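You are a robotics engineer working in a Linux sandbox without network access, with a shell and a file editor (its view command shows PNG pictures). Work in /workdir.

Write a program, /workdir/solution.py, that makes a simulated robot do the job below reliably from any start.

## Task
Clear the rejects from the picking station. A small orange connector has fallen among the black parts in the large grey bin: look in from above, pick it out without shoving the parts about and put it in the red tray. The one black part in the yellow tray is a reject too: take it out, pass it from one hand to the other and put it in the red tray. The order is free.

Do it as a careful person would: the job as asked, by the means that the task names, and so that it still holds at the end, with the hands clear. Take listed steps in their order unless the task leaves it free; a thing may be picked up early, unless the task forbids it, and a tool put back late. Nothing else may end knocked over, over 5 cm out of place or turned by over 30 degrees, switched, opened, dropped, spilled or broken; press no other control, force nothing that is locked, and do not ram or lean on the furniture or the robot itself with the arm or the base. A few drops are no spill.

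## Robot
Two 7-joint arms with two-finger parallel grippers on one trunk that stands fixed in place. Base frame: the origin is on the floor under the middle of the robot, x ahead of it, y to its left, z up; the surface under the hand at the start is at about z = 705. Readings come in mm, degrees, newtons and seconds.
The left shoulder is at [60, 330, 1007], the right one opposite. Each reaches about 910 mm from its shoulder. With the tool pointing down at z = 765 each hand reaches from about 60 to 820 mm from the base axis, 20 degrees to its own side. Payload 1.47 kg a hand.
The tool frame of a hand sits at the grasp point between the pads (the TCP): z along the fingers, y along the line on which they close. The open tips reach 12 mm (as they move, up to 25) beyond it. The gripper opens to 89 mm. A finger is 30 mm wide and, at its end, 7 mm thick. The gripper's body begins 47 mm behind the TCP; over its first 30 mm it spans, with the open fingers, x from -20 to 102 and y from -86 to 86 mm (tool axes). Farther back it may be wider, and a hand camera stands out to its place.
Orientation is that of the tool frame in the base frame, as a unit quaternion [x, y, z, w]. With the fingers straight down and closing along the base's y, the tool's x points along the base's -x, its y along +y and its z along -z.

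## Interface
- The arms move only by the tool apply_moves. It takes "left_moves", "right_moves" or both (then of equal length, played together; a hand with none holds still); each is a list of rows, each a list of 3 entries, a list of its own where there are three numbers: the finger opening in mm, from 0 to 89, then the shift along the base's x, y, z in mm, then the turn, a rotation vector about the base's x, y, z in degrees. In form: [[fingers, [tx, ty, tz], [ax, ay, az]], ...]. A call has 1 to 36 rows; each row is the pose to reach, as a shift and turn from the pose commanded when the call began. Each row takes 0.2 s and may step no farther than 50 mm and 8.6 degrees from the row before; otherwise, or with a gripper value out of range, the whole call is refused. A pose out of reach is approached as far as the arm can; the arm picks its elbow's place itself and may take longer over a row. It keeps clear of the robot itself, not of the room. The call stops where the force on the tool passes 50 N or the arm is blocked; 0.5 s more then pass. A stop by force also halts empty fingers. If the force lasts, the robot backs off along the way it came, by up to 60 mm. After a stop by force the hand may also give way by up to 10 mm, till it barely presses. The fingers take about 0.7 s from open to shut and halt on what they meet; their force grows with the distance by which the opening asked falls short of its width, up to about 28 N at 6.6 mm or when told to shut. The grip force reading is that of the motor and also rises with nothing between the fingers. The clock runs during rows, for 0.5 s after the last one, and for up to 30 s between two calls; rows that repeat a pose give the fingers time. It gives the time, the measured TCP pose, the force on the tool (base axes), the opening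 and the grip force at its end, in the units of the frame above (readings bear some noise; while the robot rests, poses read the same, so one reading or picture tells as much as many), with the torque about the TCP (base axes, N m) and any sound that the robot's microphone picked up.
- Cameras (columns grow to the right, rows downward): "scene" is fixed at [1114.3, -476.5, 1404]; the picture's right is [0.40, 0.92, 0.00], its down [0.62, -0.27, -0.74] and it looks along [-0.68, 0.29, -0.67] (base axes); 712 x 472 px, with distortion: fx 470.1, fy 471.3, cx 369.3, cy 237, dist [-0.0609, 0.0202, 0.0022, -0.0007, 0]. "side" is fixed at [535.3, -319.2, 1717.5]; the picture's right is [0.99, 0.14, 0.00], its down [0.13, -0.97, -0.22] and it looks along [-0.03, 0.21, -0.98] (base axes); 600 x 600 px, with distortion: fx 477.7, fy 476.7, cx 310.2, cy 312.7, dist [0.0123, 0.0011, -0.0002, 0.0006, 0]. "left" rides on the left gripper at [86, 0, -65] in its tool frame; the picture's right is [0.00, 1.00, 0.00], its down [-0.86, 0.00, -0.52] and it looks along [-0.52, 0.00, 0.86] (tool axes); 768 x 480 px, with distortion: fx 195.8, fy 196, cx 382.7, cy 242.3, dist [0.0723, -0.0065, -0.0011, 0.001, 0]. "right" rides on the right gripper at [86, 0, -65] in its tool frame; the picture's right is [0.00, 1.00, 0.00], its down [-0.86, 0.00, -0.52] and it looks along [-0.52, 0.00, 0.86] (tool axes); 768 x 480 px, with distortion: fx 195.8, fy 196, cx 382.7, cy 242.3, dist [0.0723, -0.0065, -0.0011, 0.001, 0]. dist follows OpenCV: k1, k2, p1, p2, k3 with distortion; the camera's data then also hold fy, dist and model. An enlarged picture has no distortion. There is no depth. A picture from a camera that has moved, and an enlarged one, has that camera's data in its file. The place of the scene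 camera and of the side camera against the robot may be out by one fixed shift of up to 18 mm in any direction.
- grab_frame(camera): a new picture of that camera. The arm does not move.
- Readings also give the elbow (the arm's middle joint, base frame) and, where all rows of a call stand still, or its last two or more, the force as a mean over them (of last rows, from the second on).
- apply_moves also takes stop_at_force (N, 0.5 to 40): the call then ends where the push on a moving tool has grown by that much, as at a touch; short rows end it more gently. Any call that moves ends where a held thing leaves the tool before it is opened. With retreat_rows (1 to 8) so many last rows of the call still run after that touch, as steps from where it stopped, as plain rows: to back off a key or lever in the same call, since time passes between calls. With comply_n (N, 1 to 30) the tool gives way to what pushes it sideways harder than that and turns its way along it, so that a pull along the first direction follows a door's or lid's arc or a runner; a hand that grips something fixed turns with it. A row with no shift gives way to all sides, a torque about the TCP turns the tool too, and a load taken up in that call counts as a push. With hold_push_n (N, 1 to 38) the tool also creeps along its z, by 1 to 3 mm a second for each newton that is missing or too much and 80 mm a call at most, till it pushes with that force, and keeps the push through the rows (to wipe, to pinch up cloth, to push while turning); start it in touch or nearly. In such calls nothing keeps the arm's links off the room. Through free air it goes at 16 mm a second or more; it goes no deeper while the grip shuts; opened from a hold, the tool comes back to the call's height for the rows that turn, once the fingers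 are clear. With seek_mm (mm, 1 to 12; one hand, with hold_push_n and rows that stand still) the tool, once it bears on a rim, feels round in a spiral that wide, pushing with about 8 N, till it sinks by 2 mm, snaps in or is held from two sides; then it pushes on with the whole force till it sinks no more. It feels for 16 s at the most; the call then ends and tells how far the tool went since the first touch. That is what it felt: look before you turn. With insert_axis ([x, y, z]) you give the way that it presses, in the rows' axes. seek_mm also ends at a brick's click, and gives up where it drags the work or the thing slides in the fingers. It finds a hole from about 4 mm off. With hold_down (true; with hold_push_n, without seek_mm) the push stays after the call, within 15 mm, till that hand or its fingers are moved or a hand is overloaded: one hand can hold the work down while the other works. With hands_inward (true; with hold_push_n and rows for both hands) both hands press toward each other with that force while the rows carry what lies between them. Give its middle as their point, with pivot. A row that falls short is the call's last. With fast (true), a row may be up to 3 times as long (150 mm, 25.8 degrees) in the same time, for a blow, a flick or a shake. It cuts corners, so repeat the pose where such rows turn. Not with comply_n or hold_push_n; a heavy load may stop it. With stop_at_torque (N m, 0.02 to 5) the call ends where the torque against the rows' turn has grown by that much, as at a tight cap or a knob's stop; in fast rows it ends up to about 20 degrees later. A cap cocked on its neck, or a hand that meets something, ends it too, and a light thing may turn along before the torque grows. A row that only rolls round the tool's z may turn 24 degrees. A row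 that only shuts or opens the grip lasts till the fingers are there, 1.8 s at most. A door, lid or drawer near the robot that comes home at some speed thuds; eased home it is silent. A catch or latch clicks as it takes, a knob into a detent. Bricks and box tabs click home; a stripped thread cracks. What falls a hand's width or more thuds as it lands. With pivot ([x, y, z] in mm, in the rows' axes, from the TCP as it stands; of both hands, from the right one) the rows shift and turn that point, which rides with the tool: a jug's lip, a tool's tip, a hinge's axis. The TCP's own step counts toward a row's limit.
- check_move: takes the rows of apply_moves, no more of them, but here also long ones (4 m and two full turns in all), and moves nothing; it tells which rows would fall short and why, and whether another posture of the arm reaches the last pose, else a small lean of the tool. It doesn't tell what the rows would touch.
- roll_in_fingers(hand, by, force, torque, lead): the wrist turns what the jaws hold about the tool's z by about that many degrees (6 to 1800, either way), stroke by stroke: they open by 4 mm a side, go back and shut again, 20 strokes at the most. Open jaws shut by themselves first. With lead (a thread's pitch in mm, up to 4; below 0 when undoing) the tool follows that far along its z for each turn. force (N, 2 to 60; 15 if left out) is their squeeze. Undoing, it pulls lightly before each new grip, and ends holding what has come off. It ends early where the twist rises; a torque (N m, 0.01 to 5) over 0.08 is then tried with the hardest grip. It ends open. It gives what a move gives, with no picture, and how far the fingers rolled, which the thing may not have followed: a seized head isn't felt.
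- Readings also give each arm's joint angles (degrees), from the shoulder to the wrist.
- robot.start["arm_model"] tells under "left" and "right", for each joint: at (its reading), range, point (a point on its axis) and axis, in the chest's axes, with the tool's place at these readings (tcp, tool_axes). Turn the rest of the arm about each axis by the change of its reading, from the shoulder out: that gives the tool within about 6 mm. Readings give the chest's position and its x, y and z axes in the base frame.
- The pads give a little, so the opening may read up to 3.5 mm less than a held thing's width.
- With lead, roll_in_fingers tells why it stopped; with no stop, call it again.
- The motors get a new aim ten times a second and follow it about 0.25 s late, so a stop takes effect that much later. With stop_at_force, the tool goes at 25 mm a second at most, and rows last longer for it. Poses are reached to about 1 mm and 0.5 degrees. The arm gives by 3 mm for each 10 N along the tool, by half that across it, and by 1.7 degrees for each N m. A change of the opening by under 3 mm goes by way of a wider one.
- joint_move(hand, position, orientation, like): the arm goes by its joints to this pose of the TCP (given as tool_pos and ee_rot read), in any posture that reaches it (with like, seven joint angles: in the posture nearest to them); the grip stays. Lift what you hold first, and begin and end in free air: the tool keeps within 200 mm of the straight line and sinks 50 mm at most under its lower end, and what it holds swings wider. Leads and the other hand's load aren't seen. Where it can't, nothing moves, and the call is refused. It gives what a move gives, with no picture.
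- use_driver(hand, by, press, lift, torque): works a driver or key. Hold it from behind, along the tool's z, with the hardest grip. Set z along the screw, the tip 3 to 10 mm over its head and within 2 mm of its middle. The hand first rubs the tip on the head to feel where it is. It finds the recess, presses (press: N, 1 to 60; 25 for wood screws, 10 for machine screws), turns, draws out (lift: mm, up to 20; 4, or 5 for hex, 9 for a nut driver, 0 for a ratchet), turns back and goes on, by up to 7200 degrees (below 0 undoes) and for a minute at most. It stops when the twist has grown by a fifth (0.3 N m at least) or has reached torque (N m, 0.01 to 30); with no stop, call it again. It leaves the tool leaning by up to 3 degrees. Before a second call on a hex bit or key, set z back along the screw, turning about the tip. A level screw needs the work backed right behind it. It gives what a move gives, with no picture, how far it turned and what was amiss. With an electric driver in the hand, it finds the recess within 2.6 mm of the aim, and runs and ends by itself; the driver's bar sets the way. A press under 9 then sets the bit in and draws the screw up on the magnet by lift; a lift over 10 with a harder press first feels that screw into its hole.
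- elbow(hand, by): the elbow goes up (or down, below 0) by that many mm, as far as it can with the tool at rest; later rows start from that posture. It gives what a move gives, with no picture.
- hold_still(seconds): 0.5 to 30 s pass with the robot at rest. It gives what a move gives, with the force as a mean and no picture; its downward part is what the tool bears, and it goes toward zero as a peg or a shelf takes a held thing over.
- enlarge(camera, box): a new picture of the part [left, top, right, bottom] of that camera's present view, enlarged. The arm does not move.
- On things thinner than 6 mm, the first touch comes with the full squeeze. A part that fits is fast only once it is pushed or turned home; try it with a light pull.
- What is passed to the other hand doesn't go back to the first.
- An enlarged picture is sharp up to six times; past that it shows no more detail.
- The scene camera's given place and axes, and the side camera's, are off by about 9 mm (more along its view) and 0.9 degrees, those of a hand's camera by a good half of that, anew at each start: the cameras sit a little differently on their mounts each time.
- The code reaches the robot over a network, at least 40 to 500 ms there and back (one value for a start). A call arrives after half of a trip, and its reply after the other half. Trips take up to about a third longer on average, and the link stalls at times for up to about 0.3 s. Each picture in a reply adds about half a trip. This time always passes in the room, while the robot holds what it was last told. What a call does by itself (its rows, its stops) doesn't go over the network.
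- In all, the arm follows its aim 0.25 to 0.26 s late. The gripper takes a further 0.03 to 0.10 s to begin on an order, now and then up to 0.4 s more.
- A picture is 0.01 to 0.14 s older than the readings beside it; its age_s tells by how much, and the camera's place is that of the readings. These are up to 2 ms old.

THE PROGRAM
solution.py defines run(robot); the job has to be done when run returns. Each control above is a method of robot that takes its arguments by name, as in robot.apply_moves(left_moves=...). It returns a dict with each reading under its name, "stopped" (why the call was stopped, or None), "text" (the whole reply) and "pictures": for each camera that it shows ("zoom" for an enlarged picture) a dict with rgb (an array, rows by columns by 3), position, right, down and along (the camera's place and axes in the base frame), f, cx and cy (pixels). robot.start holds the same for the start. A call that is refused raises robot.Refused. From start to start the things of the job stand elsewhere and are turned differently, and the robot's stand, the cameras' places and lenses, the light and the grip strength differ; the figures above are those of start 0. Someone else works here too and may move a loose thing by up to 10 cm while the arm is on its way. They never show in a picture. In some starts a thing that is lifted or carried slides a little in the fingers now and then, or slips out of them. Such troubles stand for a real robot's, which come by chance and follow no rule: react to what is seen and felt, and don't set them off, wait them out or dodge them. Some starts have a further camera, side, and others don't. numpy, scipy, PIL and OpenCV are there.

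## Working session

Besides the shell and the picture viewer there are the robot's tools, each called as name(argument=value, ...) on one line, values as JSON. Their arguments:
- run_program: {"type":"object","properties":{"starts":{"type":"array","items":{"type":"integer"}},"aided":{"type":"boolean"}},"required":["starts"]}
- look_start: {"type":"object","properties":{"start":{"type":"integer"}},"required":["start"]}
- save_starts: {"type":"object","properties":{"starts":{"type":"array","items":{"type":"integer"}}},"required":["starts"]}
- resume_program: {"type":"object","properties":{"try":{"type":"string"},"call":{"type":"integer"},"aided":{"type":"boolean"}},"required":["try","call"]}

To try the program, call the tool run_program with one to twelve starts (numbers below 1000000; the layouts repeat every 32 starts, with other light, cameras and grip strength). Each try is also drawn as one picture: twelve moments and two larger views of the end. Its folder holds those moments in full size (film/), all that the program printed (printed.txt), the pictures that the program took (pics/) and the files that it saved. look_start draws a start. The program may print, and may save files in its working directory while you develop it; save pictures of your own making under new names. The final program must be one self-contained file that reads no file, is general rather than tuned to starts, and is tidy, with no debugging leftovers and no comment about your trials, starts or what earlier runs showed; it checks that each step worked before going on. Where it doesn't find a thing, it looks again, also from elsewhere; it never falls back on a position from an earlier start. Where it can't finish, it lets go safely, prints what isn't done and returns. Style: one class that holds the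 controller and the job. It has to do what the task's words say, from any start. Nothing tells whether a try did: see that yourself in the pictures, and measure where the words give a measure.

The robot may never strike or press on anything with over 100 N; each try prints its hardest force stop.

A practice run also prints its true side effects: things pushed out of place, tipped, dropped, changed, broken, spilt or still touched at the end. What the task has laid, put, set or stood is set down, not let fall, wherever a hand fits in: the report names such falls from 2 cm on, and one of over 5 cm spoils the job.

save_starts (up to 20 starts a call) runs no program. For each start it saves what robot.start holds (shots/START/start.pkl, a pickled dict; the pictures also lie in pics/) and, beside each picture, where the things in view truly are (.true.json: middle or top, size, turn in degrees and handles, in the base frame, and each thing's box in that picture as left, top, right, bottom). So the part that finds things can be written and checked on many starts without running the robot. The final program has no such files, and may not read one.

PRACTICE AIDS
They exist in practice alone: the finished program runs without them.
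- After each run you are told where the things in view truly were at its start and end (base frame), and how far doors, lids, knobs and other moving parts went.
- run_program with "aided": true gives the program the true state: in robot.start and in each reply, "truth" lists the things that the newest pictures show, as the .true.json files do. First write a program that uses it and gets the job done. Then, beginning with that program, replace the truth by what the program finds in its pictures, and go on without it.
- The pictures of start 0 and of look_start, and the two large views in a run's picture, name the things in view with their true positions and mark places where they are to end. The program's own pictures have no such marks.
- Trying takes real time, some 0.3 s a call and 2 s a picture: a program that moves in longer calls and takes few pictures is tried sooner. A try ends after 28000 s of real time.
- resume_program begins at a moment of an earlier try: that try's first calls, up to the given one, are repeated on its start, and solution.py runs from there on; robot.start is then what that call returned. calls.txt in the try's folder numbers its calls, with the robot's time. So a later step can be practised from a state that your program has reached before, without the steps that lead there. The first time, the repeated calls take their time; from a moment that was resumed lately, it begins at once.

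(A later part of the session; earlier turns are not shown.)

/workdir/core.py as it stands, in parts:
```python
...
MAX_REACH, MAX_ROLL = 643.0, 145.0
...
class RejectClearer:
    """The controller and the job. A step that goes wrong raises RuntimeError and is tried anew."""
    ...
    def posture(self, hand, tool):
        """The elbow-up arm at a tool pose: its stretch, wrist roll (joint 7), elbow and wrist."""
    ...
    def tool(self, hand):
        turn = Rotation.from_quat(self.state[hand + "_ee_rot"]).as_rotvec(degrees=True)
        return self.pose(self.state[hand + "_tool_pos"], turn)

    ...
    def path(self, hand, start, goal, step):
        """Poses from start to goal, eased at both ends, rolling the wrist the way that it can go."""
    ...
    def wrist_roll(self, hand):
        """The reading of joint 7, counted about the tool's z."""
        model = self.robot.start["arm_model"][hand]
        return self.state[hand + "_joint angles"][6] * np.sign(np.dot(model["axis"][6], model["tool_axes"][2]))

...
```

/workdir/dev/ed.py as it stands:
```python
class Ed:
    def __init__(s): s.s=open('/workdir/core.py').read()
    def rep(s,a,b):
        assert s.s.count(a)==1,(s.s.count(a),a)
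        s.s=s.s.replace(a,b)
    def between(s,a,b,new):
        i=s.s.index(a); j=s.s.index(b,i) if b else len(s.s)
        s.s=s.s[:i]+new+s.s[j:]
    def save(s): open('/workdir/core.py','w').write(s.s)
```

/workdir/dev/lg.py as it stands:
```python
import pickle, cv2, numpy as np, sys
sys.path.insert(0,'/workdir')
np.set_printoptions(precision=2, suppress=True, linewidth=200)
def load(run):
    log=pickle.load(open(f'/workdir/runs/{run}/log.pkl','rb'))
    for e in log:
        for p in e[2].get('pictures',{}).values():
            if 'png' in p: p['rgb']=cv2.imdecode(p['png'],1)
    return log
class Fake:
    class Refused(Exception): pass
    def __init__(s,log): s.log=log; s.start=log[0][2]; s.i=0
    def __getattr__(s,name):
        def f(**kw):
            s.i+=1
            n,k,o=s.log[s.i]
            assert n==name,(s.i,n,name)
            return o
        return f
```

```bash
cd /workdir && python3 - <<'EOF'
import pickle,numpy as np
np.set_printoptions(precision=2, suppress=True, linewidth=200)
rows=pickle.load(open('dev/str.pkl','rb'))
R=np.array([r[3:] for r in rows])
for lo in range(120,240,10):
    m=(R[:,0]>=lo)&(R[:,0]<lo+10)
    if m.any(): print(lo,m.sum(),'j4',R[m,6].min(),R[m,6].max(),'j6',R[m,8].min(),R[m,8].max(), 'rollerr',np.abs(R[m,1]-R[m,2]).max())
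for i in np.where((R[:,0]<200)|(R[:,6]>167)|(np.abs(R[:,9])>160))[0]: print(rows[i][:3],R[i])
EOF
cat runs/012_start75/notes.txt | head -40; cat dev/kin.py
```

```text
130 1 j4 177.8 177.8 j6 7.2 7.2 rollerr 24.942244355517353
140 8 j4 173.6 178.5 j6 1.7 26.7 rollerr 38.92333408755637
150 1 j4 175.8 175.8 j6 20.0 20.0 rollerr 8.722034558793192
160 5 j4 174.1 175.4 j6 9.0 57.5 rollerr 19.97050850178659
170 5 j4 171.5 173.0 j6 9.7 35.2 rollerr 16.779799539437704
180 36 j4 165.0 171.9 j6 -3.4 77.9 rollerr 45.87760399509515
190 46 j4 164.0 169.6 j6 -2.5 85.6 rollerr 49.42912127909692
200 18 j4 165.3 167.8 j6 5.4 63.1 rollerr 26.575085510678043
210 49 j4 159.4 166.6 j6 -1.4 85.5 rollerr 50.73956682624785
220 57 j4 161.3 164.3 j6 -1.1 65.2 rollerr 25.80334703427809
230 33 j4 153.2 167.1 j6 -13.5 85.5 rollerr 99.78084916093117
('009_start32', 26, 'right') [ 193.72   46.81   64.1    31.1   -20.5   -29.3   167.6   -37.3    25.6    64.1   360.9  -301.4   808.8     0.16   -0.09   -0.98]
('009_start32', 28, 'right') [ 196.36   50.53   66.     30.3    -9.5   -29.8   167.2   -39.     15.5    66.    363.4  -301.8   775.2     0.16   -0.08   -0.98]
('009_start32', 31, 'right') [ 195.83   46.41   63.     30.2   -21.3   -28.    167.5   -35.8    26.8    63.    361.4  -302.1   812.7     0.16   -0.09   -0.98]
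('009_start37', 25, 'right') [ 186.68   23.48    7.2   -42.6   -22.5    29.7   170.2    18.8    23.2     7.2   333.2  -433.2   806.7     0.11   -0.09   -0.99]
('009_start37', 27, 'right') [ 182.21   26.82   10.6   -47.1   -11.9    33.9   171.4    14.7    10.9    10.6   334.4  -432.9   772.4     0.12   -0.1    -0.99]
('009_start37', 28, 'right') [ 188.18   31.99   54.9   -89.9     2.8    58.9   167.5   -47.8     4.3    54.9   333.9  -432.2   739.5     0.11   -0.08   -0.99]
('009_start37', 29, 'right') [ 188.18   31.99   54.9   -89.8     2.8    58.9   167.5   -47.8     4.3    54.9   333.9  -432.2   739.5     0.11   -0.08   -0.99]
('009_start37', 30, 'right') [ 186.84   23.08    4.7   -44.5   -23.9    32.3   170.     22.7    24.5     4.7   333.7  -432.2   809.6     0.11   -0.09   -0.99]
('009_start40', 25, 'right') [ 191.92   -4.59  -20.1   -17.    -18.6    25.1   169.     23.9    18.1   -20.1   372.2  -317.5   808.1     0.19    0.02   -0.98]
('009_start40', 27, 'right') [ 189.2    -6.29  -21.    -16.4    -6.8    25.5   169.4    24.8     5.5   -21.    373.5  -315.1   771.3     0.2     0.02   -0.98]
('009_start40', 28, 'right') [ 196.91  -16.38  -16.5   -11.6     2.5    17.9   168.9    16.5    -2.5   -16.5   372.9  -317.1   742.7     0.19    0.02   -0.98]
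('009_start40', 29, 'right') [ 196.9   -16.31  -16.5   -11.7     2.5    17.9   168.9    16.5    -2.5   -16.5   372.9  -317.    742.7     0.19    0.02   -0.98]
('009_start40', 30, 'right') [ 195.11   -5.64  -16.4   -11.2   -18.9    17.4   168.8    17.7    18.9   -16.4   373.6  -316.9   812.8     0.19    0.02   -0.98]
('010_start43', 23, 'right') [ 194.22   13.89   27.6    31.1   -56.3   -17.6   168.9   -15.7    67.3    27.6   264.2  -280.2   898.5    -0.01   -0.     -1.  ]
('010_start43', 25, 'right') [ 140.6     0.5    22.2    20.7   -31.7   -29.5   178.1   -35.     22.9    22.2   319.5  -313.4   802.9     0.19    0.01   -0.98]
('010_start43', 27, 'right') [ 139.27    2.26   27.2    16.5   -15.7   -26.4   177.8   -40.4     7.2    27.2   319.6  -312.5   767.2     0.19    0.01   -0.98]
('010_start43', 28, 'right') [ 188.07   59.78   56.2    -4.     -1.    -12.2   171.3   -75.     -3.4    56.2   320.   -313.7   742.      0.19    0.01   -0.98]
('010_start43', 29, 'right') [ 184.02   55.58   52.6    -3.5    -1.3   -12.2   171.9   -71.     -3.2    52.6   320.1  -313.5   741.7     0.19    0.01   -0.98]
('010_start43', 30, 'right') [ 144.76    1.21   20.5    19.6   -34.9   -26.    177.7   -31.2    26.7    20.5   320.8  -313.    813.9     0.19    0.01   -0.98]
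('010_start43', 31, 'right') [ 191.62   13.53   25.8    28.9   -56.9   -15.6   169.5   -13.9    67.     25.8   263.1  -280.2   898.2     0.      0.     -1.  ]
('010_start43', 32, 'right') [ 191.53   13.61   25.8    28.9   -56.8   -15.6   169.5   -13.9    66.9    25.8   263.1  -280.3   898.1     0.      0.     -1.  ]
('010_start43', 67, 'right') [ 194.71  -22.86   -7.3    26.8   -57.4   -19.6   168.7   -17.6    68.     -7.3   269.1  -303.3   900.5    -0.      0.     -1.  ]
('010_start43', 69, 'right') [ 193.29  -75.83  -57.1    49.7   -22.5   -39.6   168.4   -27.3    32.1   -57.1   315.4  -251.6   793.4     0.      0.     -1.  ]
('010_start43', 71, 'right') [ 188.38  -75.62  -59.6    53.4   -12.1   -43.1   169.6   -23.8    20.9   -59.6   313.2  -251.4   760.4     0.      0.     -1.  ]
('010_start43', 72, 'right') [ 192.28  -75.55  -76.     64.9     0.1   -47.5   169.6     0.5    10.3   -76.    314.6  -250.8   730.      0.      0.     -1.  ]
('010_start43', 73, 'right') [ 194.75  -75.83  -76.9    64.9     0.3   -47.3   169.2     1.6    11.    -76.9   314.8  -250.9   730.     -0.01   -0.     -1.  ]
('010_start43', 74, 'right') [ 197.24  -75.74  -56.2    51.2   -24.6   -40.7   167.7   -28.     35.2   -56.2   315.1  -250.6   800.7    -0.01   -0.     -1.  ]
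('010_start49', 26, 'right') [ 188.56   -8.12  -18.3   -34.2   -18.     16.1   170.     17.     18.1   -18.3   342.3  -443.5   803.3     0.17   -0.05   -0.98]
('010_start49', 28, 'right') [ 188.4   -10.29  -19.7   -33.     -7.7    15.5   170.     18.4     8.3   -19.7   342.   -441.8   768.9     0.16   -0.04   -0.99]
('010_start49', 29, 'right') [ 194.09  -20.38  -23.7   -33.5     3.     17.3   169.1    22.7    -1.8   -23.7   342.5  -441.8   737.      0.16   -0.04   -0.99]
('010_start49', 30, 'right') [ 194.53  -21.41  -23.6   -33.5     3.     17.3   169.1    22.7    -1.8   -23.6   342.5  -441.7   737.      0.16   -0.04   -0.99]
('010_start49', 31, 'right') [ 189.51   -8.57  -17.1   -31.9   -19.1    13.4   169.9    15.     19.6   -17.1   342.2  -441.3   806.9     0.16   -0.04   -0.99]
('010_start50', 25, 'right') [ 186.82    5.61   -5.8     8.6   -19.2    19.3   170.4    15.5    18.4    -5.8   338.4  -211.9   804.5     0.16    0.06   -0.98]
('010_start50', 26, 'right') [ 204.58  -19.14  -24.      3.5   -33.1     8.2   167.3     6.4    45.5   -24.    316.   -281.3   850.5     0.      0.     -1.  ]
('010_start50', 27, 'right') [ 204.67  -19.14  -24.      3.5   -33.1     8.2   167.3     6.4    45.5   -24.    316.1  -281.3   850.5     0.      0.     -1.  ]
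('010_start50', 29, 'right') [ 191.38    2.98   -8.9    16.8   -38.6    19.4   169.5    16.2    48.6    -8.9   264.8  -195.    849.5    -0.      0.     -1.  ]
('010_start50', 31, 'right') [ 195.52   -8.29  -17.1     9.    -36.8    14.8   168.9    12.1    47.7   -17.1   291.2  -237.6   850.1    -0.      0.     -1.  ]
('010_start50', 33, 'right') [ 194.32   24.55   12.9     2.7   -19.9    25.8   169.     16.7    30.3    12.9   303.5  -221.6   793.1    -0.     -0.     -1.  ]
('010_start50', 35, 'right') [ 191.4    24.08   13.3     1.8   -14.     26.8   169.5    16.1    23.7    13.3   304.3  -220.3   772.9     0.      0.     -1.  ]
('010_start50', 36, 'right') [ 194.78   24.77   21.9    -4.1    -2.     29.4   169.2     3.7    12.7    21.9   305.2  -220.6   736.6    -0.     -0.     -1.  ]
('010_start50', 37, 'right') [ 194.86   24.76   21.8    -4.1    -2.     29.4   169.2     3.7    12.7    21.8   305.3  -220.6   736.7    -0.     -0.     -1.  ]
('010_start50', 38, 'right') [ 196.05   24.64   13.2     2.7   -19.     25.9   168.6    16.3    29.8    13.2   305.2  -220.4   791.4    -0.     -0.     -1.  ]
('011_start52', 48, 'right') [ 204.04   35.57   31.5     0.2   -50.4     5.7   167.4     4.8    63.1    31.5   282.5  -307.8   899.8    -0.     -0.     -1.  ]
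('011_start52', 79, 'right') [ 197.12   -1.97   -7.6    -8.8   -53.8     7.3   168.7     6.7    64.7    -7.6   275.8  -335.4   900.6     0.01    0.     -1.  ]
('011_start52', 81, 'right') [ 165.78   19.54   10.3   -11.1   -27.2    16.2   174.7    13.7    32.6    10.3   296.3  -326.7   794.4    -0.01   -0.     -1.  ]
('011_start52', 83, 'right') [ 159.45   19.12   10.4   -11.6   -16.1    17.1   175.8    13.9    20.     10.4   295.8  -327.1   759.9     0.      0.     -1.  ]
('011_start52', 84, 'right') [ 163.48   18.39   12.6   -14.8    -4.5    18.7   175.2     9.4     9.1    12.6   296.6  -327.    730.2     0.      0.     -1.  ]
('011_start52', 85, 'right') [ 162.13   18.43   12.4   -14.7    -4.6    18.6   175.4     9.7     9.     12.4   295.7  -327.1   730.3     0.      0.     -1.  ]
('011_start52', 86, 'right') [ 164.72   18.71   10.    -10.5   -29.1    15.5   174.8    13.5    34.1    10.    296.2  -326.6   799.9     0.      0.     -1.  ]
('011_start52', 87, 'right') [ 198.45   -1.42   -6.7    -8.2   -53.4     6.8   168.6     5.9    65.     -6.7   274.6  -335.9   900.5    -0.     -0.     -1.  ]
('011_start52', 88, 'right') [ 198.52   -1.42   -6.7    -8.2   -53.4     6.8   168.6     5.9    65.     -6.7   274.6  -335.9   900.6    -0.     -0.     -1.  ]
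('011_start53', 57, 'right') [ 163.81  -13.57    6.4    39.8   -52.5   -29.1   174.1   -27.1    57.5     6.4   264.6  -269.4   850.9     0.      0.     -1.  ]
('011_start53', 59, 'right') [ 180.67  -24.73   -1.4    35.1   -47.5   -35.5   170.5   -31.6    55.9    -1.4   290.6  -311.    849.6    -0.     -0.01   -1.  ]
('011_start66', 39, 'right') [ 191.84  -36.65  -51.7   -25.5   -58.6    18.7   169.3    17.1    68.9   -51.7   264.8  -353.8   900.4    -0.      0.     -1.  ]
('011_start66', 41, 'right') [ 185.07   -9.93  -28.2   -36.1   -27.9    35.5   170.1    26.5    37.3   -28.2   308.7  -363.2   802.9    -0.02    0.     -1.  ]
('011_start66', 43, 'right') [ 181.55   -8.94  -25.7   -39.3   -17.     39.    171.     24.2    25.9   -25.7   308.3  -364.8   768.4    -0.03   -0.     -1.  ]
('011_start66', 44, 'right') [ 182.19   -9.38  -18.8   -46.1    -4.8    43.    171.4    14.     13.6   -18.8   309.8  -363.2   736.     -0.02    0.     -1.  ]
('011_start66', 45, 'right') [ 181.82   -9.87  -19.3   -46.     -4.8    42.9   171.4    14.     13.6   -19.3   309.9  -363.2   736.     -0.02    0.     -1.  ]
('011_start66', 46, 'right') [ 185.95   -9.82  -27.6   -35.1   -28.1    34.2   169.9    25.6    37.9   -27.6   309.6  -362.7   805.3    -0.02    0.     -1.  ]
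('011_start66', 47, 'right') [ 185.71   -0.12  -21.7   -26.2   -64.3    25.4   169.9    23.7    73.8   -21.7   256.1  -330.3   900.2    -0.01    0.     -1.  ]
('011_start66', 48, 'right') [ 185.7    -0.12  -21.7   -26.3   -64.3    25.4   169.9    23.7    73.8   -21.7   256.2  -330.3   900.1    -0.01    0.     -1.  ]
('011_start66', 70, 'right') [ 185.64    0.64  -27.3   -33.3   -67.7    32.3   169.2    30.7    77.1   -27.3   257.9  -326.6   899.7    -0.      0.01   -1.  ]
('011_start66', 72, 'right') [ 174.24  -84.32 -101.1   -16.1   -26.3    31.4   172.3    25.2    32.9  -101.1   305.7  -295.2   794.6     0.      0.     -1.  ]
('011_start66', 74, 'right') [ 171.33  -84.57  -99.8   -18.4   -14.7    33.8   173.     23.6    20.6   -99.8   306.3  -296.1   760.6     0.      0.     -1.  ]
('011_start66', 75, 'right') [ 175.87  -83.33  -89.7   -27.4    -2.8    38.6   172.7     8.9     9.7   -89.7   306.6  -295.3   730.     -0.     -0.     -1.  ]
('011_start66', 76, 'right') [ 177.18  -84.57  -91.4   -26.9    -2.7    38.1   172.4    10.7    10.2   -91.4   306.8  -295.4   730.     -0.01    0.     -1.  ]
('011_start66', 77, 'right') [ 179.07  -84.32 -100.6   -16.    -27.2    30.5   171.5    24.1    35.2  -100.6   306.5  -295.2   800.1    -0.01    0.     -1.  ]
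('011_start68', 307, 'left') [ 354.36  -26.35  176.5    60.    -11.7   -30.7   163.2    26.7   -16.5  -176.5   463.9   159.    894.      0.6    -0.29   -0.75]
('011_start68', 308, 'left') [ 315.17   57.58  175.1    13.3    -3.8     6.1   164.7   -10.5   -31.2  -175.1   476.5   147.3   903.7     0.69   -0.34   -0.64]
('011_start69', 26, 'right') [ 207.25   44.61   26.8   -58.4    -8.9    56.3   167.1    10.1     9.9    26.8   373.4  -379.9   770.1     0.14   -0.1    -0.99]
('012_start72', 24, 'right') [ 184.39   -4.9   -14.9    -7.    -17.3    13.8   170.8    16.8    13.9   -14.9   370.8  -314.8   803.9     0.22    0.02   -0.98]
('012_start72', 26, 'right') [ 184.17   -8.26  -18.1    -4.1    -6.6    11.7   170.7    19.7     3.4   -18.1   371.2  -315.1   770.3     0.22    0.03   -0.98]
('012_start72', 29, 'right') [ 186.76   -5.64   -8.7    -0.1   -18.2     4.1   170.7     6.9    15.2    -8.7   371.6  -314.6   808.4     0.21    0.03   -0.98]
('012_start72', 79, 'right') [ 191.22   23.92   12.      7.2   -39.3    19.5   169.5    16.3    49.2    12.    283.4  -231.3   851.2     0.      0.     -1.  ]
('012_start72', 103, 'right') [ 190.41   23.95    9.3     3.7   -40.     23.6   169.5    19.8    49.6     9.3   283.6  -231.4   850.2     0.      0.     -1.  ]
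('012_start72', 127, 'right') [ 190.18   23.87    7.      0.6   -41.     27.    169.4    22.5    50.5     7.    283.3  -232.8   850.4     0.     -0.     -1.  ]
('012_start72', 151, 'right') [ 191.31   23.33    4.     -3.1   -41.9    30.7   168.9    26.     51.7     4.    284.3  -232.6   850.8     0.      0.     -1.  ]
('012_start72', 175, 'right') [ 189.61   23.94    1.     -7.2   -43.9    35.9   168.7    30.4    53.3     1.    282.5  -231.6   850.1     0.     -0.     -1.  ]
('012_start72', 199, 'right') [ 190.89   23.55   -2.8   -12.1   -46.4    40.6   168.2    34.7    55.9    -2.8   282.9  -233.3   851.     -0.     -0.     -1.  ]
('012_start72', 223, 'right') [ 191.2    23.74   -7.2   -17.9   -49.8    46.8   167.4    40.4    58.9    -7.2   283.7  -232.4   850.6     0.     -0.     -1.  ]
('012_start72', 247, 'right') [ 190.56   23.53  -13.1   -25.6   -56.1    54.    166.5    48.1    64.9   -13.1   283.5  -232.8   849.2    -0.      0.     -1.  ]
('012_start72', 271, 'right') [ 189.4    23.87  -16.3   -28.8   -61.1    57.4   166.1    52.     69.    -16.3   283.   -232.2   849.8     0.     -0.     -1.  ]
('012_start72', 295, 'right') [ 188.34   23.4   -18.5   -30.8   -63.9    58.6   165.9    54.1    71.6   -18.5   282.8  -232.1   850.1     0.01    0.     -1.  ]
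('012_start72', 319, 'right') [ 189.23   23.47  -19.9   -33.    -66.     60.1   165.5    55.7    73.6   -19.9   283.6  -233.6   849.9     0.      0.     -1.  ]
('012_start72', 343, 'right') [ 189.29   23.25  -21.    -34.    -67.9    60.9   165.3    56.9    75.4   -21.    283.   -232.8   849.9     0.      0.     -1.  ]
('012_start72', 367, 'right') [ 189.27   23.98  -21.9   -35.6   -70.7    62.6   165.     58.8    77.9   -21.9   283.1  -232.4   848.5     0.     -0.     -1.  ]
('012_start72', 391, 'right') [ 190.45   23.1   -23.8   -37.7   -73.2    63.    164.5    59.8    80.7   -23.8   283.7  -233.4   850.6    -0.      0.     -1.  ]
('012_start72', 415, 'right') [ 190.89   24.47  -24.1   -38.7   -76.     64.4   164.1    61.6    83.    -24.1   283.7  -231.1   849.5     0.     -0.     -1.  ]
('012_start72', 439, 'right') [ 190.31   23.53  -25.9   -40.5   -78.2    64.7   164.     62.8    85.6   -25.9   283.4  -232.1   849.3    -0.      0.     -1.  ]
('012_start74', 85, 'left') [236.11  48.13 -10.9  -78.4   92.8   64.6  167.1  -10.9  -13.5   10.9  363.    45.4  876.9    0.23  -0.97  -0.1 ]
('012_start75', 22, 'right') [ 197.24   13.61    1.4    -1.6   -54.9    15.6   168.5    13.7    66.1     1.4   268.3  -279.2   899.5    -0.     -0.     -1.  ]
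('012_start75', 24, 'right') [ 144.52    1.42   -8.8    -3.3   -29.3    13.3   178.5    16.4    19.6    -8.8   324.4  -311.3   804.2     0.19    0.01   -0.98]
('012_start75', 26, 'right') [ 144.55    1.64  -10.1    -1.2   -15.4    12.    178.5    18.3     5.7   -10.1   326.2  -310.9   770.      0.19    0.01   -0.98]
('012_start75', 27, 'right') [ 146.93  151.26  113.6   -19.3    -7.7    40.8   174.1    57.1     2.1   113.6   325.9  -310.7   753.4     0.19    0.02   -0.98]
('012_start75', 28, 'right') [ 147.    161.52  122.7   -20.5    -7.     42.2   173.6    59.2     1.7   122.7   326.1  -311.3   752.4     0.19    0.02   -0.98]
('012_start75', 29, 'right') [ 147.27  161.62  122.7   -20.5    -7.     42.2   173.6    59.1     1.7   122.7   326.4  -311.2   752.5     0.19    0.02   -0.98]
('012_start75', 30, 'right') [ 147.05  162.82  129.5   -17.9   -12.     38.    175.     51.1     5.7   129.5   327.7  -311.3   762.1     0.19    0.02   -0.98]
('012_start75', 44, 'right') [ 197.3    13.16    5.2     2.6   -54.     10.4   168.6     9.1    65.3     5.2   269.   -282.4   899.8    -0.     -0.     -1.  ]
('012_start75', 46, 'right') [ 201.19   15.25    7.5     3.3   -20.3    17.1   167.8    11.6    32.6     7.5   317.4  -246.9   801.8    -0.01    0.     -1.  ]
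('012_start75', 48, 'right') [ 198.68   14.95    8.7     2.    -11.     18.3   168.4    10.     23.4     8.7   316.2  -247.1   767.9    -0.02    0.     -1.  ]
('012_start75', 49, 'right') [ 199.91   16.03   13.8    -0.8    -2.5    19.7   168.3     3.2    15.3    13.8   316.6  -246.6   740.3    -0.02   -0.01   -1.  ]
('012_start75', 50, 'right') [ 199.91   16.03   13.8    -0.8    -2.5    19.7   168.3     3.2    15.3    13.8   316.6  -246.6   740.3    -0.02   -0.01   -1.  ]
('012_start75', 52, 'right') [ 195.65   13.48    5.6     3.6   -54.7    10.1   169.      9.     65.4     5.6   267.8  -280.    900.1     0.      0.     -1.  ]
('012_start75', 53, 'right') [ 195.71   13.47    5.6     3.6   -54.7    10.1   169.      9.     65.4     5.6   267.9  -280.    900.1     0.      0.     -1.  ]
('012_start75', 98, 'right') [ 199.8   -23.34  -32.3    -5.2   -53.6    11.7   168.1    10.3    65.6   -32.3   274.2  -306.    901.     -0.01   -0.     -1.  ]
('012_start75', 100, 'right') [ 188.07  -88.37  -87.4     5.9   -20.     -2.2   170.5    -1.2    29.8   -87.4   318.9  -311.2   793.2    -0.01    0.     -1.  ]
('012_start75', 102, 'right') [ 185.17  -88.74  -87.7     6.3   -10.4    -2.6   171.2    -0.9    19.1   -87.7   320.8  -311.3   760.1     0.      0.     -1.  ]
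('012_start75', 103, 'right') [ 186.19  -86.91  -86.3     6.1    -0.8    -2.1   170.8    -2.     10.    -86.3   319.6  -310.7   730.5     0.     -0.01   -1.  ]
('012_start75', 104, 'right') [ 186.42  -86.55  -85.8     6.1    -0.8    -2.1   170.8    -1.9    10.    -85.8   319.5  -310.7   730.4     0.     -0.     -1.  ]
('012_start75', 105, 'right') [ 188.47  -86.85  -85.7     6.1   -22.     -2.2   170.5    -2.1    31.5   -85.7   319.6  -310.4   800.2     0.     -0.     -1.  ]
[9 17s] mount left [ 0.83 -2.71  3.71] 0.65
[9 17s] mount right [ 0.25 -2.64 -5.89] 0.67
[9 17s] bin [ 705.04 -288.62    0.29] 0.96
[9 17s] tray blue [ 592.17 -442.19  704.94] 0.64 1.62
[9 17s] tray yellow [501.21 -36.97 705.15] 0.57 1.73
[9 17s] tray red [ 318.84 -277.85  704.93] 3.42 0.92
[15 33s] located connector [ 853.01 -246.4   813.01] [0.93 0.25 0.25] [-0.19 -0.23  0.95] 0.54
[15 33s] grasp connector [ 854.34 -245.76  828.19] [0.88 0.2  0.43] [ 0.22 -0.97  0.  ] [ 0.42  0.09 -0.9 ] 43.05 1.28 18.43
[17 36s] correction [ 0.48 -0.8  -0.1 ] -2.45
[20 45s] gripped connector 29.80 [0.1, 0.1, -0.6]
[23 54s] tray red [ 318.17 -276.4   704.77] 2.97 0.69
[23 54s] place connector [ 325.25 -311.44  739.45] [0.98 0.05 0.19] [ 0.19  0.01 -0.98] 6.40 8.24 0
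[25 58s] tray check red 1.25
[28 67s] STOP stopped in row 3 (right hand): the arm was blocked (arm near the robot's body); the commanded pose is now the measured one
[28 67s] set down 12.95 [-0.4, 0.3, -0.3]
[30 71s] STOP stopped in row 4 (right hand): the arm was blocked (arm near the robot's body); the commanded pose is now the measured one
[30 71s] PRINT Trouble: the right arm was stopped: stopped in row 4 (right hand): the arm was blocked (arm near the robot's body); the commanded pose is now the measured one.
[37 81s] tray red [ 320.11 -282.81  704.73] 1.85 1.00
[37 81s] located connector [ 348.49 -307.91  725.45] [0.99 0.15 0.02] [-0.02  0.05  1.  ] 0.76
[37 81s] grasp connector [ 348.49 -307.91  737.96] [0.99 0.14 0.  ] [ 0.14 -0.99  0.  ] [ 0.  0. -1.] 40.18 3.01 18.31
[39 87s] correction [-1.27 -0.61  0.92] -1.80
[42 96s] gripped connector 29.90 [0.1, -0.8, -0.4]
[45 101s] tray red [ 317.72 -281.03  704.77] 1.99 0.67
[45 101s] place connector [ 316.65 -246.7   737.35] [ 1.    0.03 -0.02] [-0.02 -0.   -1.  ] 4.82 9.20 0
[47 104s] tray check red 2.14
[49 112s] STOP stopped in row 17 (right hand): the force on the tool changed by as much as was asked; the commanded pose now lies on the row's line, as far along as the tool got
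[49 112s] set down 2.95 [-0.3, 0.1, 0.1]
[54 120s] tray red [ 317.89 -281.08  704.65] 2.05 0.73
[61 133s] tray yellow [497.03 -40.24 704.9 ] 89.59 0.34
[61 133s] located part [497.44 -40.52 735.48] [ 1.   -0.01  0.03] [-0.03  0.    1.  ] 0.25
[61 133s] grasp part [497.44 -40.52 734.18] [ 0.77 -0.64  0.  ] [-0.64 -0.77  0.  ] [ 0.  0. -1.] 76.00 0.88 33.21
[63 136s] PRINT Trouble: the part has moved.
[70 146s] tray yellow [498.36 -38.86 705.15] 89.38 0.90
[70 146s] located part [525.23 -79.1  735.36] [ 0.86 -0.52  0.04] [-0.04 -0.    1.  ] 0.30
[70 146s] grasp part [525.23 -79.1  734.06] [ 0.34 -0.94  0.  ] [-0.94 -0.34  0.  ] [ 0.  0. -1.] 70.00 10.20 4.82
[72 151s] correction [0.59 0.28 0.05] 1.79
[75 160s] gripped part 60.10 [-0.2, -0.1, -0.4]
[77 166s] STOP induced drop of part at row 14 near [463.8, -64.2, 815.5]
[77 166s] PRINT Trouble: the part slipped out of the left hand.
[84 176s] tray yellow [495.94 -44.62 704.85] 89.89 0.33
import pickle,numpy as np
from scipy.spatial.transform import Rotation as Ro
from scipy.optimize import least_squares
class Arm:
    def __init__(s,m,chest=(0,0,1007)):
        s.at=np.array(m['at']);s.rng=np.array(m['range']);s.p=np.array(m['point'])+chest;s.a=np.array(m['axis']);s.a/=np.linalg.norm(s.a,axis=1)[:,None]
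        s.tcp=np.array(m['tcp'])+chest;s.R=np.array(m['tool_axes']).T
    def fk(s,q):
        R=np.eye(3);t=np.zeros(3);P=[];A=[]
        Rs=Ro.from_rotvec(s.a*np.radians(np.array(q)-s.at)[:,None]).as_matrix()
        for i in range(7):
            P.append(R@s.p[i]+t);A.append(R@s.a[i])
            t=t+R@(s.p[i]-Rs[i]@s.p[i]);R=R@Rs[i]
        return R@s.tcp+t,R@s.R,np.array(P),np.array(A)
    def ik(s,p,R,q0,w=.02):
        def f(q):
            a,B,_,_=s.fk(q);return np.r_[a-p,300*Ro.from_matrix(B@R.T).as_rotvec(),w*(q-q0)]
        r=least_squares(f,np.clip(q0,s.rng[:,0]+1.1,s.rng[:,1]-1.1),bounds=(s.rng[:,0]+1,s.rng[:,1]-1));return r.x,np.linalg.norm(r.fun[:6])
def frame(z,x):
    z=np.array(z,float);z/=np.linalg.norm(z);x=np.array(x,float);x=x-z*(x@z);x/=np.linalg.norm(x);return np.c_[x,np.cross(z,x),z]
```

```bash
cd /workdir && cp core.py dev/core_v4.py && python3 - <<'EOF'
import sys; sys.path.insert(0,'dev')
from ed import Ed
e=Ed()
e.rep('''        """The elbow-up arm at a tool pose: its stretch, wrist roll (joint 7), elbow and wrist."""''',
      '''        """The elbow-up arm at a tool pose: its stretch, wrist bend and roll (joints 6, 7), elbow and wrist."""''')
e.rep('''        return SimpleNamespace(stretch=stretch, roll=roll, elbow=elbow, wrist=wrist)''',
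'''        bend = np.degrees(np.arctan2(forearm @ outward, forearm @ along))
        return SimpleNamespace(stretch=stretch, bend=bend, roll=roll, elbow=elbow, wrist=wrist)''')
e.save()
EOF
python3 - <<'EOF'
import sys; sys.path.insert(0,'/workdir/dev')
from lg import *
import core,glob
out=[]
for f in sorted(glob.glob('/workdir/runs/0[01][0129]_start*/log.pkl')):
    run=f.split('/')[-2]
    if int(run[:3])<9: continue
    log=pickle.load(open(f,'rb'))
    j=core.RejectClearer(Fake(log))
    for i,(n,k,o) in enumerate(log):
        if 'left_tool_pos' not in o: continue
        j.state.update(o)
        h='right'
        if n=='apply_moves' and h+'_moves' in k:
            t=j.tool(h); a=j.posture(h,t); q=o[h+'_joint angles']
            if t[2,2]<-0.7 and t[2,3]<830 and t[0,3]<690: out.append((a.stretch,a.bend,q[5],a.roll,j.wrist_roll(h),*t[:3,3],*t[:3,2]))
out=np.array(out)
for lo in range(-10,50,3):
    m=(out[:,1]>=lo)&(out[:,1]<lo+3)
    if m.any(): print(lo,m.sum(),'j6',out[m,2].min(),np.median(out[m,2]),out[m,2].max(),'rollerr',np.abs(out[m,3]-out[m,4]).max())
EOF
```

```text
-7 1 j6 -8.5 -8.5 -8.5 rollerr 88.75560737974595
-4 5 j6 -8.4 -5.5 -3.2 rollerr 87.1833153152938
-1 2 j6 -4.3 -4.3 -4.3 rollerr 37.360549349443
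2 4 j6 -2.5 -2.05 -1.5 rollerr 16.281328361311637
5 21 j6 -2.4 -0.5 3.9 rollerr 48.592400967644075
8 11 j6 3.4 4.3 5.7 rollerr 33.32378160442033
11 18 j6 3.4 6.9 15.3 rollerr 43.028498938519114
14 15 j6 6.6 9.0 16.8 rollerr 29.23424980920393
17 32 j6 9.9 12.95 18.8 rollerr 34.971124948117314
20 49 j6 13.2 15.3 21.9 rollerr 31.51503158254525
23 36 j6 17.0 18.2 23.1 rollerr 25.72919771820823
26 42 j6 19.1 22.25 35.4 rollerr 40.02903424448389
29 34 j6 22.3 24.6 38.1 rollerr 35.55772743507272
32 19 j6 25.2 27.9 36.3 rollerr 29.88882053152976
35 69 j6 28.2 31.0 50.5 rollerr 37.36045214412998
38 37 j6 31.5 35.6 56.5 rollerr 38.37545842964952
41 14 j6 35.6 37.599999999999994 50.9 rollerr 31.192396564683875
44 14 j6 38.4 52.3 58.7 rollerr 36.08911779653981
47 1 j6 61.9 61.9 61.9 rollerr 35.08579460378069
```

```bash
cd /workdir && python3 - <<'EOF'
import sys; sys.path.insert(0,'dev')
from ed import Ed
e=Ed()
e.rep('''        """A cost for poses near the arm's limits."""
        arm = self.posture(hand, tool)
        return (abs(arm.roll) / 40 + max(abs(arm.roll) - MAX_ROLL, 0) * 10
                + max(arm.stretch - MAX_REACH + 12, 0) / 2)''',
'''        """A cost for poses near the arm's limits, or with a straight wrist, where small moves spin its joints."""
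        arm = self.posture(hand, tool)
        return (abs(arm.roll) / 40 + max(abs(arm.roll) - MAX_ROLL, 0) * 10 + max(MIN_BEND - arm.bend, 0) / 2
                + max(arm.stretch - MAX_REACH + 12, 0) / 2 + max(MIN_REACH - arm.stretch, 0) / 6)''')
e.rep('''MAX_REACH, MAX_ROLL = 643.0, 145.0''','''MIN_REACH, MAX_REACH, MIN_BEND, MAX_ROLL = 190.0, 643.0, 18.0, 145.0''')
e.rep('''            if stopped and touch:
                return True''','''            if stopped and touch and "force" in stopped:
                return True''')
e.save()
EOF
for r in 012_start76 012_start77 012_start78 012_start72; do echo == $r; grep -v "tray \|mount" runs/$r/notes.txt | cut -c1-170 | sed -n 1,40p | awk 'NR>6' | head -30; done
```

```text
== 012_start76
[27 72s] STOP stopped in row 17 (right hand): the force on the tool changed by as much as was asked; the commanded pose now lies on the row's line, as far along as the to
[27 72s] set down 2.49 [-0.3, 0.3, 0.0]
[39 98s] located part [498.71 -36.98 735.87] [-0.22  0.98 -0.  ] [-0.02 -0.    1.  ] 0.48
[39 98s] grasp part [498.71 -36.98 734.57] [ 0.77 -0.64  0.  ] [-0.64 -0.77  0.  ] [ 0.  0. -1.] 76.00 0.83 33.75
[41 104s] correction [ 0.38 -1.03 -0.66] 0.57
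[44 113s] gripped part 60.00 [0.0, -0.2, 2.0]
[46 122s] STOP induced drop of part at row 22 near [353.8, -39.2, 863.4]
[46 122s] PRINT Trouble: the part slipped out of the left hand.
[80 193s] PRINT Trouble: the part was not found.
[114 264s] PRINT Trouble: the part was not found.
[121 277s] located part [336.14  -8.78 725.11] [-0.13  0.99 -0.02] [-0.29 -0.01  0.96] 1.05
[121 277s] grasp part [336.14  -8.78 727.7 ] [1. 0. 0.] [ 0. -1.  0.] [ 0.  0. -1.] 76.00 2.93 35.76
[123 283s] PRINT Trouble: the part has moved.
[130 294s] located part [334.02 -11.49 731.61] [0.03 1.   0.01] [-0.25 -0.    0.97] 0.88
[130 294s] grasp part [334.02 -11.49 730.31] [1. 0. 0.] [ 0. -1.  0.] [ 0.  0. -1.] 76.00 1.69 38.31
[132 299s] correction [-0.53 -0.53  0.39] -1.30
[135 309s] gripped part 60.70 [1.2, -0.5, 0.3]
[140 328s] gripped part 61.20 [3.3, 1.0, -0.7]
[145 343s] place part [ 564.61 -212.21  729.36] [-0.14  0.99 -0.  ] [ 0. -0. -1.] 4.64 15.21 459
[149 358s] STOP stopped in row 18 (right hand): the force on the tool changed by as much as was asked; the commanded pose now lies on the row's line, as far along as the 
[149 358s] set down 1.04 [-0.3, 0.2, -0.5]
[155 372s] PRINT The connector lies in the red tray.
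[155 372s] PRINT The part lies in the red tray.
== 012_start77
[27 64s] STOP stopped in row 20 (right hand): the force on the tool changed by as much as was asked; the commanded pose now lies on the row's line, as far along as the to
[27 64s] set down -2.47 [0.2, -0.8, 0.2]
[39 84s] located part [499.03 -39.68 734.02] [1.   0.   0.06] [-0.06  0.05  1.  ] 0.27
[39 84s] grasp part [499.03 -39.68 732.72] [ 0.77 -0.64  0.  ] [-0.64 -0.77  0.  ] [ 0.  0. -1.] 76.00 0.23 32.51
[41 86s] PRINT Trouble: the part has moved.
[48 96s] located part [533.71 -60.11 734.24] [0.89 0.45 0.08] [-0.1   0.02  1.  ] 0.31
[48 96s] grasp part [533.71 -60.11 732.94] [ 0.94 -0.34  0.  ] [-0.34 -0.94  0.  ] [ 0.  0. -1.] 76.00 2.06 9.74
[50 100s] correction [-0.73  0.94  0.68] 2.30
[53 108s] gripped part 59.90 [0.4, 0.2, -1.2]
[55 117s] STOP induced drop of part at row 25 near [350.3, -40.0, 866.3]
[55 117s] PRINT Trouble: the part slipped out of the left hand.
[75 152s] PRINT Trouble: the part was not found.
[95 188s] PRINT Trouble: the part was not found.
[115 224s] PRINT Trouble: the part was not found.
[142 269s] located part [234.54 -43.82 714.74] [-0.3   0.89 -0.35] [ 0.12 -0.33 -0.94] 0.72
[142 269s] grasp part [234.54 -43.82 727.7 ] [ 0.34 -0.94  0.  ] [-0.94 -0.34  0.  ] [ 0.  0. -1.] 76.00 1.11 40.00
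[144 274s] correction [0.38 0.7  0.32] -0.22
[147 282s] gripped part 61.80 [0.1, 0.5, 0.3]
[152 300s] gripped part 60.90 [1.9, 0.9, 0.5]
[157 314s] place part [ 373.87 -332.8   735.07] [ 0.46 -0.89  0.  ] [ 0. -0. -1.] 3.99 15.21 477
[161 327s] STOP stopped in row 15 (right hand): the force on the tool changed by as much as was asked; the commanded pose now lies on the row's line, as far along as the 
[161 327s] set down 6.63 [0.8, -0.6, 0.2]
[167 339s] PRINT The connector lies in the red tray.
[167 339s] PRINT The part lies in the red tray.
== 012_start78
[27 62s] STOP stopped in row 19 (right hand): the force on the tool changed by as much as was asked; the commanded pose now lies on the row's line, as far along as the to
[27 62s] set down -1.37 [0.9, 0.9, -0.1]
[39 82s] located part [498.8  -88.48 735.13] [ 1.   -0.01  0.03] [-0.03  0.    1.  ] 0.21
[39 82s] grasp part [498.8  -88.48 733.83] [ 0.77 -0.64  0.  ] [-0.64 -0.77  0.  ] [ 0.  0. -1.] 76.00 0.47 32.95
[41 84s] correction [0.07 0.18 0.04] 0.45
[44 92s] gripped part 60.40 [-0.7, -0.8, 0.3]
[46 99s] STOP induced drop of part at row 15 near [423.8, -64.4, 826.3]
[46 99s] PRINT Trouble: the part slipped out of the left hand.
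[63 128s] located part [ 524.49 -132.19  735.34] [-0.08 -1.   -0.04] [-0.96  0.06  0.26] 0.67
[63 128s] grasp part [ 525.49 -132.26  735.8 ] [ 0.64 -0.04  0.77] [-0.07 -1.    0.  ] [ 0.76 -0.05 -0.64] 84.00 37.09 -7.51
[63 128s] PRINT Trouble: the left hand has no room to grip the part.
[69 137s] located part [ 524.35 -131.97  734.75] [ 0.03  0.99 -0.14] [-0.96  0.06  0.26] 0.64
[69 137s] grasp part [ 525.34 -132.04  735.8 ] [ 0.64 -0.04  0.77] [-0.07 -1.   -0.  ] [ 0.76 -0.05 -0.64] 84.00 36.77 -7.37
[69 137s] PRINT Trouble: the left hand has no room to grip the part.
[75 146s] located part [ 524.36 -132.13  735.01] [ 0.03  0.99 -0.14] [-0.96  0.07  0.27] 0.61
[75 146s] grasp part [ 525.36 -132.2   735.8 ] [ 0.64 -0.05  0.77] [-0.07 -1.   -0.  ] [ 0.76 -0.06 -0.64] 84.00 36.62 -7.32
[75 146s] PRINT Trouble: the left hand has no room to grip the part.
[81 155s] located part [ 524.3  -132.16  734.92] [ 0.12 -0.86  0.5 ] [-0.96  0.03  0.28] 0.62
[81 155s] grasp part [ 525.3  -132.19  735.8 ] [ 0.64 -0.02  0.77] [-0.03 -1.    0.  ] [ 0.77 -0.02 -0.64] 84.00 36.64 -7.35
[81 155s] PRINT Trouble: the left hand has no room to grip the part.
[87 164s] located part [ 524.4  -132.03  734.67] [ 0.03  0.99 -0.15] [-0.96  0.06  0.27] 0.66
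[87 164s] grasp part [ 525.39 -132.1   735.8 ] [ 0.64 -0.04  0.77] [-0.07 -1.   -0.  ] [ 0.76 -0.05 -0.64] 84.00 36.85 -7.41
[87 164s] PRINT Trouble: the left hand has no room to grip the part.
[93 174s] located part [ 524.39 -132.1   735.07] [-0.03 -0.99  0.14] [-0.96  0.07  0.27] 0.62
[93 174s] grasp part [ 525.38 -132.17  735.8 ] [ 0.64 -0.05  0.77] [-0.07 -1.   -0.  ] [ 0.76 -0.06 -0.64] 84.00 36.96 -7.46
[93 174s] PRINT Trouble: the left hand has no room to grip the part.
[99 182s] located part [ 524.47 -132.07  734.99] [-0.03 -0.99  0.14] [-0.96  0.06  0.26] 0.61
[99 182s] grasp part [ 525.46 -132.14  735.8 ] [ 0.64 -0.04  0.77] [-0.07 -1.    0.  ] [ 0.76 -0.05 -0.64] 84.00 36.76 -7.36
[99 182s] PRINT Trouble: the left hand has no room to grip the part.
[105 191s] located part [ 524.3  -132.03  734.66] [-0.02 -0.99  0.15] [-0.96  0.06  0.27] 0.64
== 012_start72
[27 63s] STOP stopped in row 19 (right hand): the force on the tool changed by as much as was asked; the commanded pose now lies on the row's line, as far along as the to
[27 63s] set down -2.01 [0.0, 0.4, 2.8]
[39 83s] located part [499.73 -39.91 735.75] [ 1.   -0.01 -0.  ] [ 0.   -0.01  1.  ] 0.22
[39 83s] grasp part [499.73 -39.91 734.45] [ 0.77 -0.64  0.  ] [-0.64 -0.77  0.  ] [ 0.  0. -1.] 76.00 0.76 33.44
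[41 86s] correction [ 0.25  0.17 -0.05] 0.63
[44 95s] gripped part 59.90 [-0.4, 0.8, 2.3]
[49 112s] gripped part 61.50 [2.8, -0.7, 0.5]
[53 125s] STOP induced drop of part at row 5 near [333.7, -183.6, 884.7]
[53 125s] PRINT Trouble: the part slipped out of the right hand.
[78 163s] PRINT Trouble: the part was not found.
[102 201s] PRINT Trouble: the part was not found.
[126 239s] PRINT Trouble: the part was not found.
[150 276s] PRINT Trouble: the part was not found.
[174 314s] PRINT Trouble: the part was not found.
[198 352s] PRINT Trouble: the part was not found.
[222 389s] PRINT Trouble: the part was not found.
[246 426s] PRINT Trouble: the part was not found.
[270 464s] PRINT Trouble: the part was not found.
[294 502s] PRINT Trouble: the part was not found.
[318 539s] PRINT Trouble: the part was not found.
[342 577s] PRINT Trouble: the part was not found.
[366 615s] PRINT Trouble: the part was not found.
[390 653s] PRINT Trouble: the part was not found.
[414 692s] PRINT Trouble: the part was not found.
[438 729s] PRINT Trouble: the part was not found.
[462 766s] PRINT Trouble: the part was not found.
[463 769s] PRINT The connector lies in the red tray.
[463 769s] PRINT Not done: the part has not been set down in the red tray.
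```

```bash
cd /workdir && python3 - <<'EOF'
import sys; sys.path.insert(0,'/workdir/dev')
from lg import *
for run,a,b in (('012_start76',46,124),('012_start77',55,143)):
    log=pickle.load(open(f'/workdir/runs/{run}/log.pkl','rb'))
    print(run)
    for i in range(a,b):
        n,k,o=log[i]
        if n!='grab_frame': continue
        t=[t for t in o.get('truth',[]) if 'cracked' in t['name']]
        t=t[0] if t else {}
        p=o['pictures'][k['camera']]
        print(i,k['camera'],np.round(p['position']),t.get('centre'),t.get('tilt'))
EOF
```

```text
012_start76
49 left [327. -94. 916.] [337.0, -15.0, 725.0] 0
51 left [414. -46. 916.] [337.0, -15.0, 725.0] 0
53 left [372. -70. 914.] [337.0, -15.0, 725.0] 0
56 right [ 441.  -70. 1035.] [337.0, -15.0, 725.0] 0
58 right [ 592.  -72. 1033.] [337.0, -15.0, 725.0] 0
60 right [ 621. -390.  914.] [337.0, -15.0, 725.0] 0
62 right [ 618. -289.  915.] [337.0, -15.0, 725.0] 0
64 right [ 619. -340.  913.] [337.0, -15.0, 725.0] 0
66 right [ 442. -289. 1033.] [337.0, -15.0, 725.0] 0
69 left [316. -79. 917.] [337.0, -15.0, 725.0] 0
71 left [403. -27. 915.] [337.0, -15.0, 725.0] 0
73 left [360. -54. 915.] [337.0, -15.0, 725.0] 0
76 right [ 592. -292. 1034.] [337.0, -15.0, 725.0] 0
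78 right [ 442. -509. 1034.] [337.0, -15.0, 725.0] 0
80 right [ 593. -513. 1035.] [337.0, -15.0, 725.0] 0
83 left [328. -93. 916.] [337.0, -15.0, 725.0] 0
85 left [414. -46. 914.] [337.0, -15.0, 725.0] 0
87 left [371. -69. 915.] [337.0, -15.0, 725.0] 0
90 right [ 442.  -72. 1033.] [337.0, -15.0, 725.0] 0
92 right [ 591.  -73. 1036.] [337.0, -15.0, 725.0] 0
94 right [ 621. -374.  913.] [337.0, -15.0, 725.0] 0
96 right [ 619. -277.  915.] [337.0, -15.0, 725.0] 0
98 right [ 618. -327.  913.] [337.0, -15.0, 725.0] 0
100 right [ 442. -293. 1034.] [337.0, -15.0, 725.0] 0
103 left [318. -78. 916.] [337.0, -15.0, 725.0] 0
105 left [401. -27. 915.] [337.0, -15.0, 725.0] 0
107 left [359. -54. 916.] [337.0, -15.0, 725.0] 0
110 right [ 591. -291. 1036.] [337.0, -15.0, 725.0] 0
112 right [ 442. -513. 1034.] [337.0, -15.0, 725.0] 0
114 right [ 592. -512. 1035.] [337.0, -15.0, 725.0] 0
117 left [328. -97. 918.] [337.0, -15.0, 725.0] 0
119 left [413. -44. 915.] [337.0, -15.0, 725.0] 0
121 left [371. -70. 914.] [337.0, -15.0, 725.0] 0
123 left [422.  -9. 847.] [337.0, -15.0, 725.0] 0
012_start77
58 left [325. -95. 914.] [234.0, -43.0, 725.0] 162
60 left [412. -44. 915.] [234.0, -43.0, 725.0] 162
62 left [367. -70. 914.] [234.0, -43.0, 725.0] 162
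65 right [ 438.  -71. 1034.] [234.0, -43.0, 725.0] 162
67 right [ 589.  -72. 1034.] [234.0, -43.0, 725.0] 162
69 right [ 439. -291. 1034.] [234.0, -43.0, 725.0] 162
71 right [ 588. -291. 1035.] [234.0, -43.0, 725.0] 162
73 right [ 438. -511. 1035.] [234.0, -43.0, 725.0] 162
75 right [ 589. -514. 1034.] [234.0, -43.0, 725.0] 162
78 left [324. -95. 915.] [234.0, -43.0, 725.0] 162
80 left [412. -45. 916.] [234.0, -43.0, 725.0] 162
82 left [370. -68. 914.] [234.0, -43.0, 725.0] 162
85 right [ 438.  -71. 1036.] [234.0, -43.0, 725.0] 162
87 right [ 589.  -73. 1032.] [234.0, -43.0, 725.0] 162
89 right [ 438. -290. 1035.] [234.0, -43.0, 725.0] 162
91 right [ 589. -293. 1035.] [234.0, -43.0, 725.0] 162
93 right [ 437. -510. 1034.] [234.0, -43.0, 725.0] 162
95 right [ 590. -514. 1032.] [234.0, -43.0, 725.0] 162
98 left [326. -94. 914.] [234.0, -43.0, 725.0] 162
100 left [412. -43. 915.] [234.0, -43.0, 725.0] 162
102 left [369. -70. 916.] [234.0, -43.0, 725.0] 162
105 right [ 438.  -73. 1034.] [234.0, -43.0, 725.0] 162
107 right [ 587.  -71. 1035.] [234.0, -43.0, 725.0] 162
109 right [ 439. -292. 1034.] [234.0, -43.0, 725.0] 162
111 right [ 588. -292. 1033.] [234.0, -43.0, 725.0] 162
113 right [ 440. -512. 1035.] [234.0, -43.0, 725.0] 162
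115 right [ 588. -511. 1035.] [234.0, -43.0, 725.0] 162
118 left [325. -96. 916.] [234.0, -43.0, 725.0] 162
120 left [412. -43. 915.] [234.0, -43.0, 725.0] 162
122 left [368. -69. 915.] [234.0, -43.0, 725.0] 162
125 right [ 437.  -71. 1035.] [234.0, -43.0, 725.0] 162
127 right [ 589.  -72. 1034.] [234.0, -43.0, 725.0] 162
129 right [ 597. -378.  914.] [234.0, -43.0, 725.0] 162
131 right [ 598. -276.  914.] [234.0, -43.0, 725.0] 162
133 right [ 597. -328.  915.] [234.0, -43.0, 725.0] 162
135 right [ 439. -292. 1035.] [234.0, -43.0, 725.0] 162
138 left [ 216. -109.  915.] [234.0, -43.0, 725.0] 162
140 left [304. -59. 915.] [234.0, -43.0, 725.0] 162
142 left [260. -86. 915.] [234.0, -43.0, 725.0] 162
```

```bash
cd /workdir && cat dev/t_mask.py && python3 - <<'EOF'
import sys; sys.path.insert(0,'/workdir/dev')
from lg import *
ims=[]
for run,idx in (('012_start76',(49,53,56)),('012_start77',(62,65,142))):
    log=load(run)
    for i in idx:
        p=list(log[i][2]['pictures'].values())[0]
        ims.append(p['rgb'][:,84:684,::-1])
cv2.imwrite('dev/m1.png',np.vstack([np.hstack(ims[:3]),np.hstack(ims[3:])]))
EOF
```

```text
import sys; sys.path.insert(0,'/workdir/dev')
from lg import *
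import core
log=load(sys.argv[1]); f=Fake(log); job=core.RejectClearer(f); job.survey(); ims=[]
for i in map(int,sys.argv[2:]):
    job.state.update(log[i-1][2]); cam=log[i][1]['camera']; v=job.develop(cam,log[i][2]['pictures'][cam])
    im=cv2.cvtColor(np.dstack([v.hue%360,v.saturation,np.clip(v.value,0,1)**0.7]).astype(np.float32),cv2.COLOR_HSV2BGR); im=(np.clip(im,0,1)*255).astype(np.uint8)
    cv2.drawContours(im,job.blobs(v,job.colour_mask(v,'part'),200),-1,(0,255,0),1)
    for p,px in job.candidates('part',v,np.array([400,-200,730.]),900): cv2.circle(im,tuple(px.mean(0).astype(int)),60,(255,0,255),2)
    ims.append(cv2.resize(im,(960,600),interpolation=cv2.INTER_AREA))
cv2.imwrite('dev/m1.png',np.vstack(ims))
```

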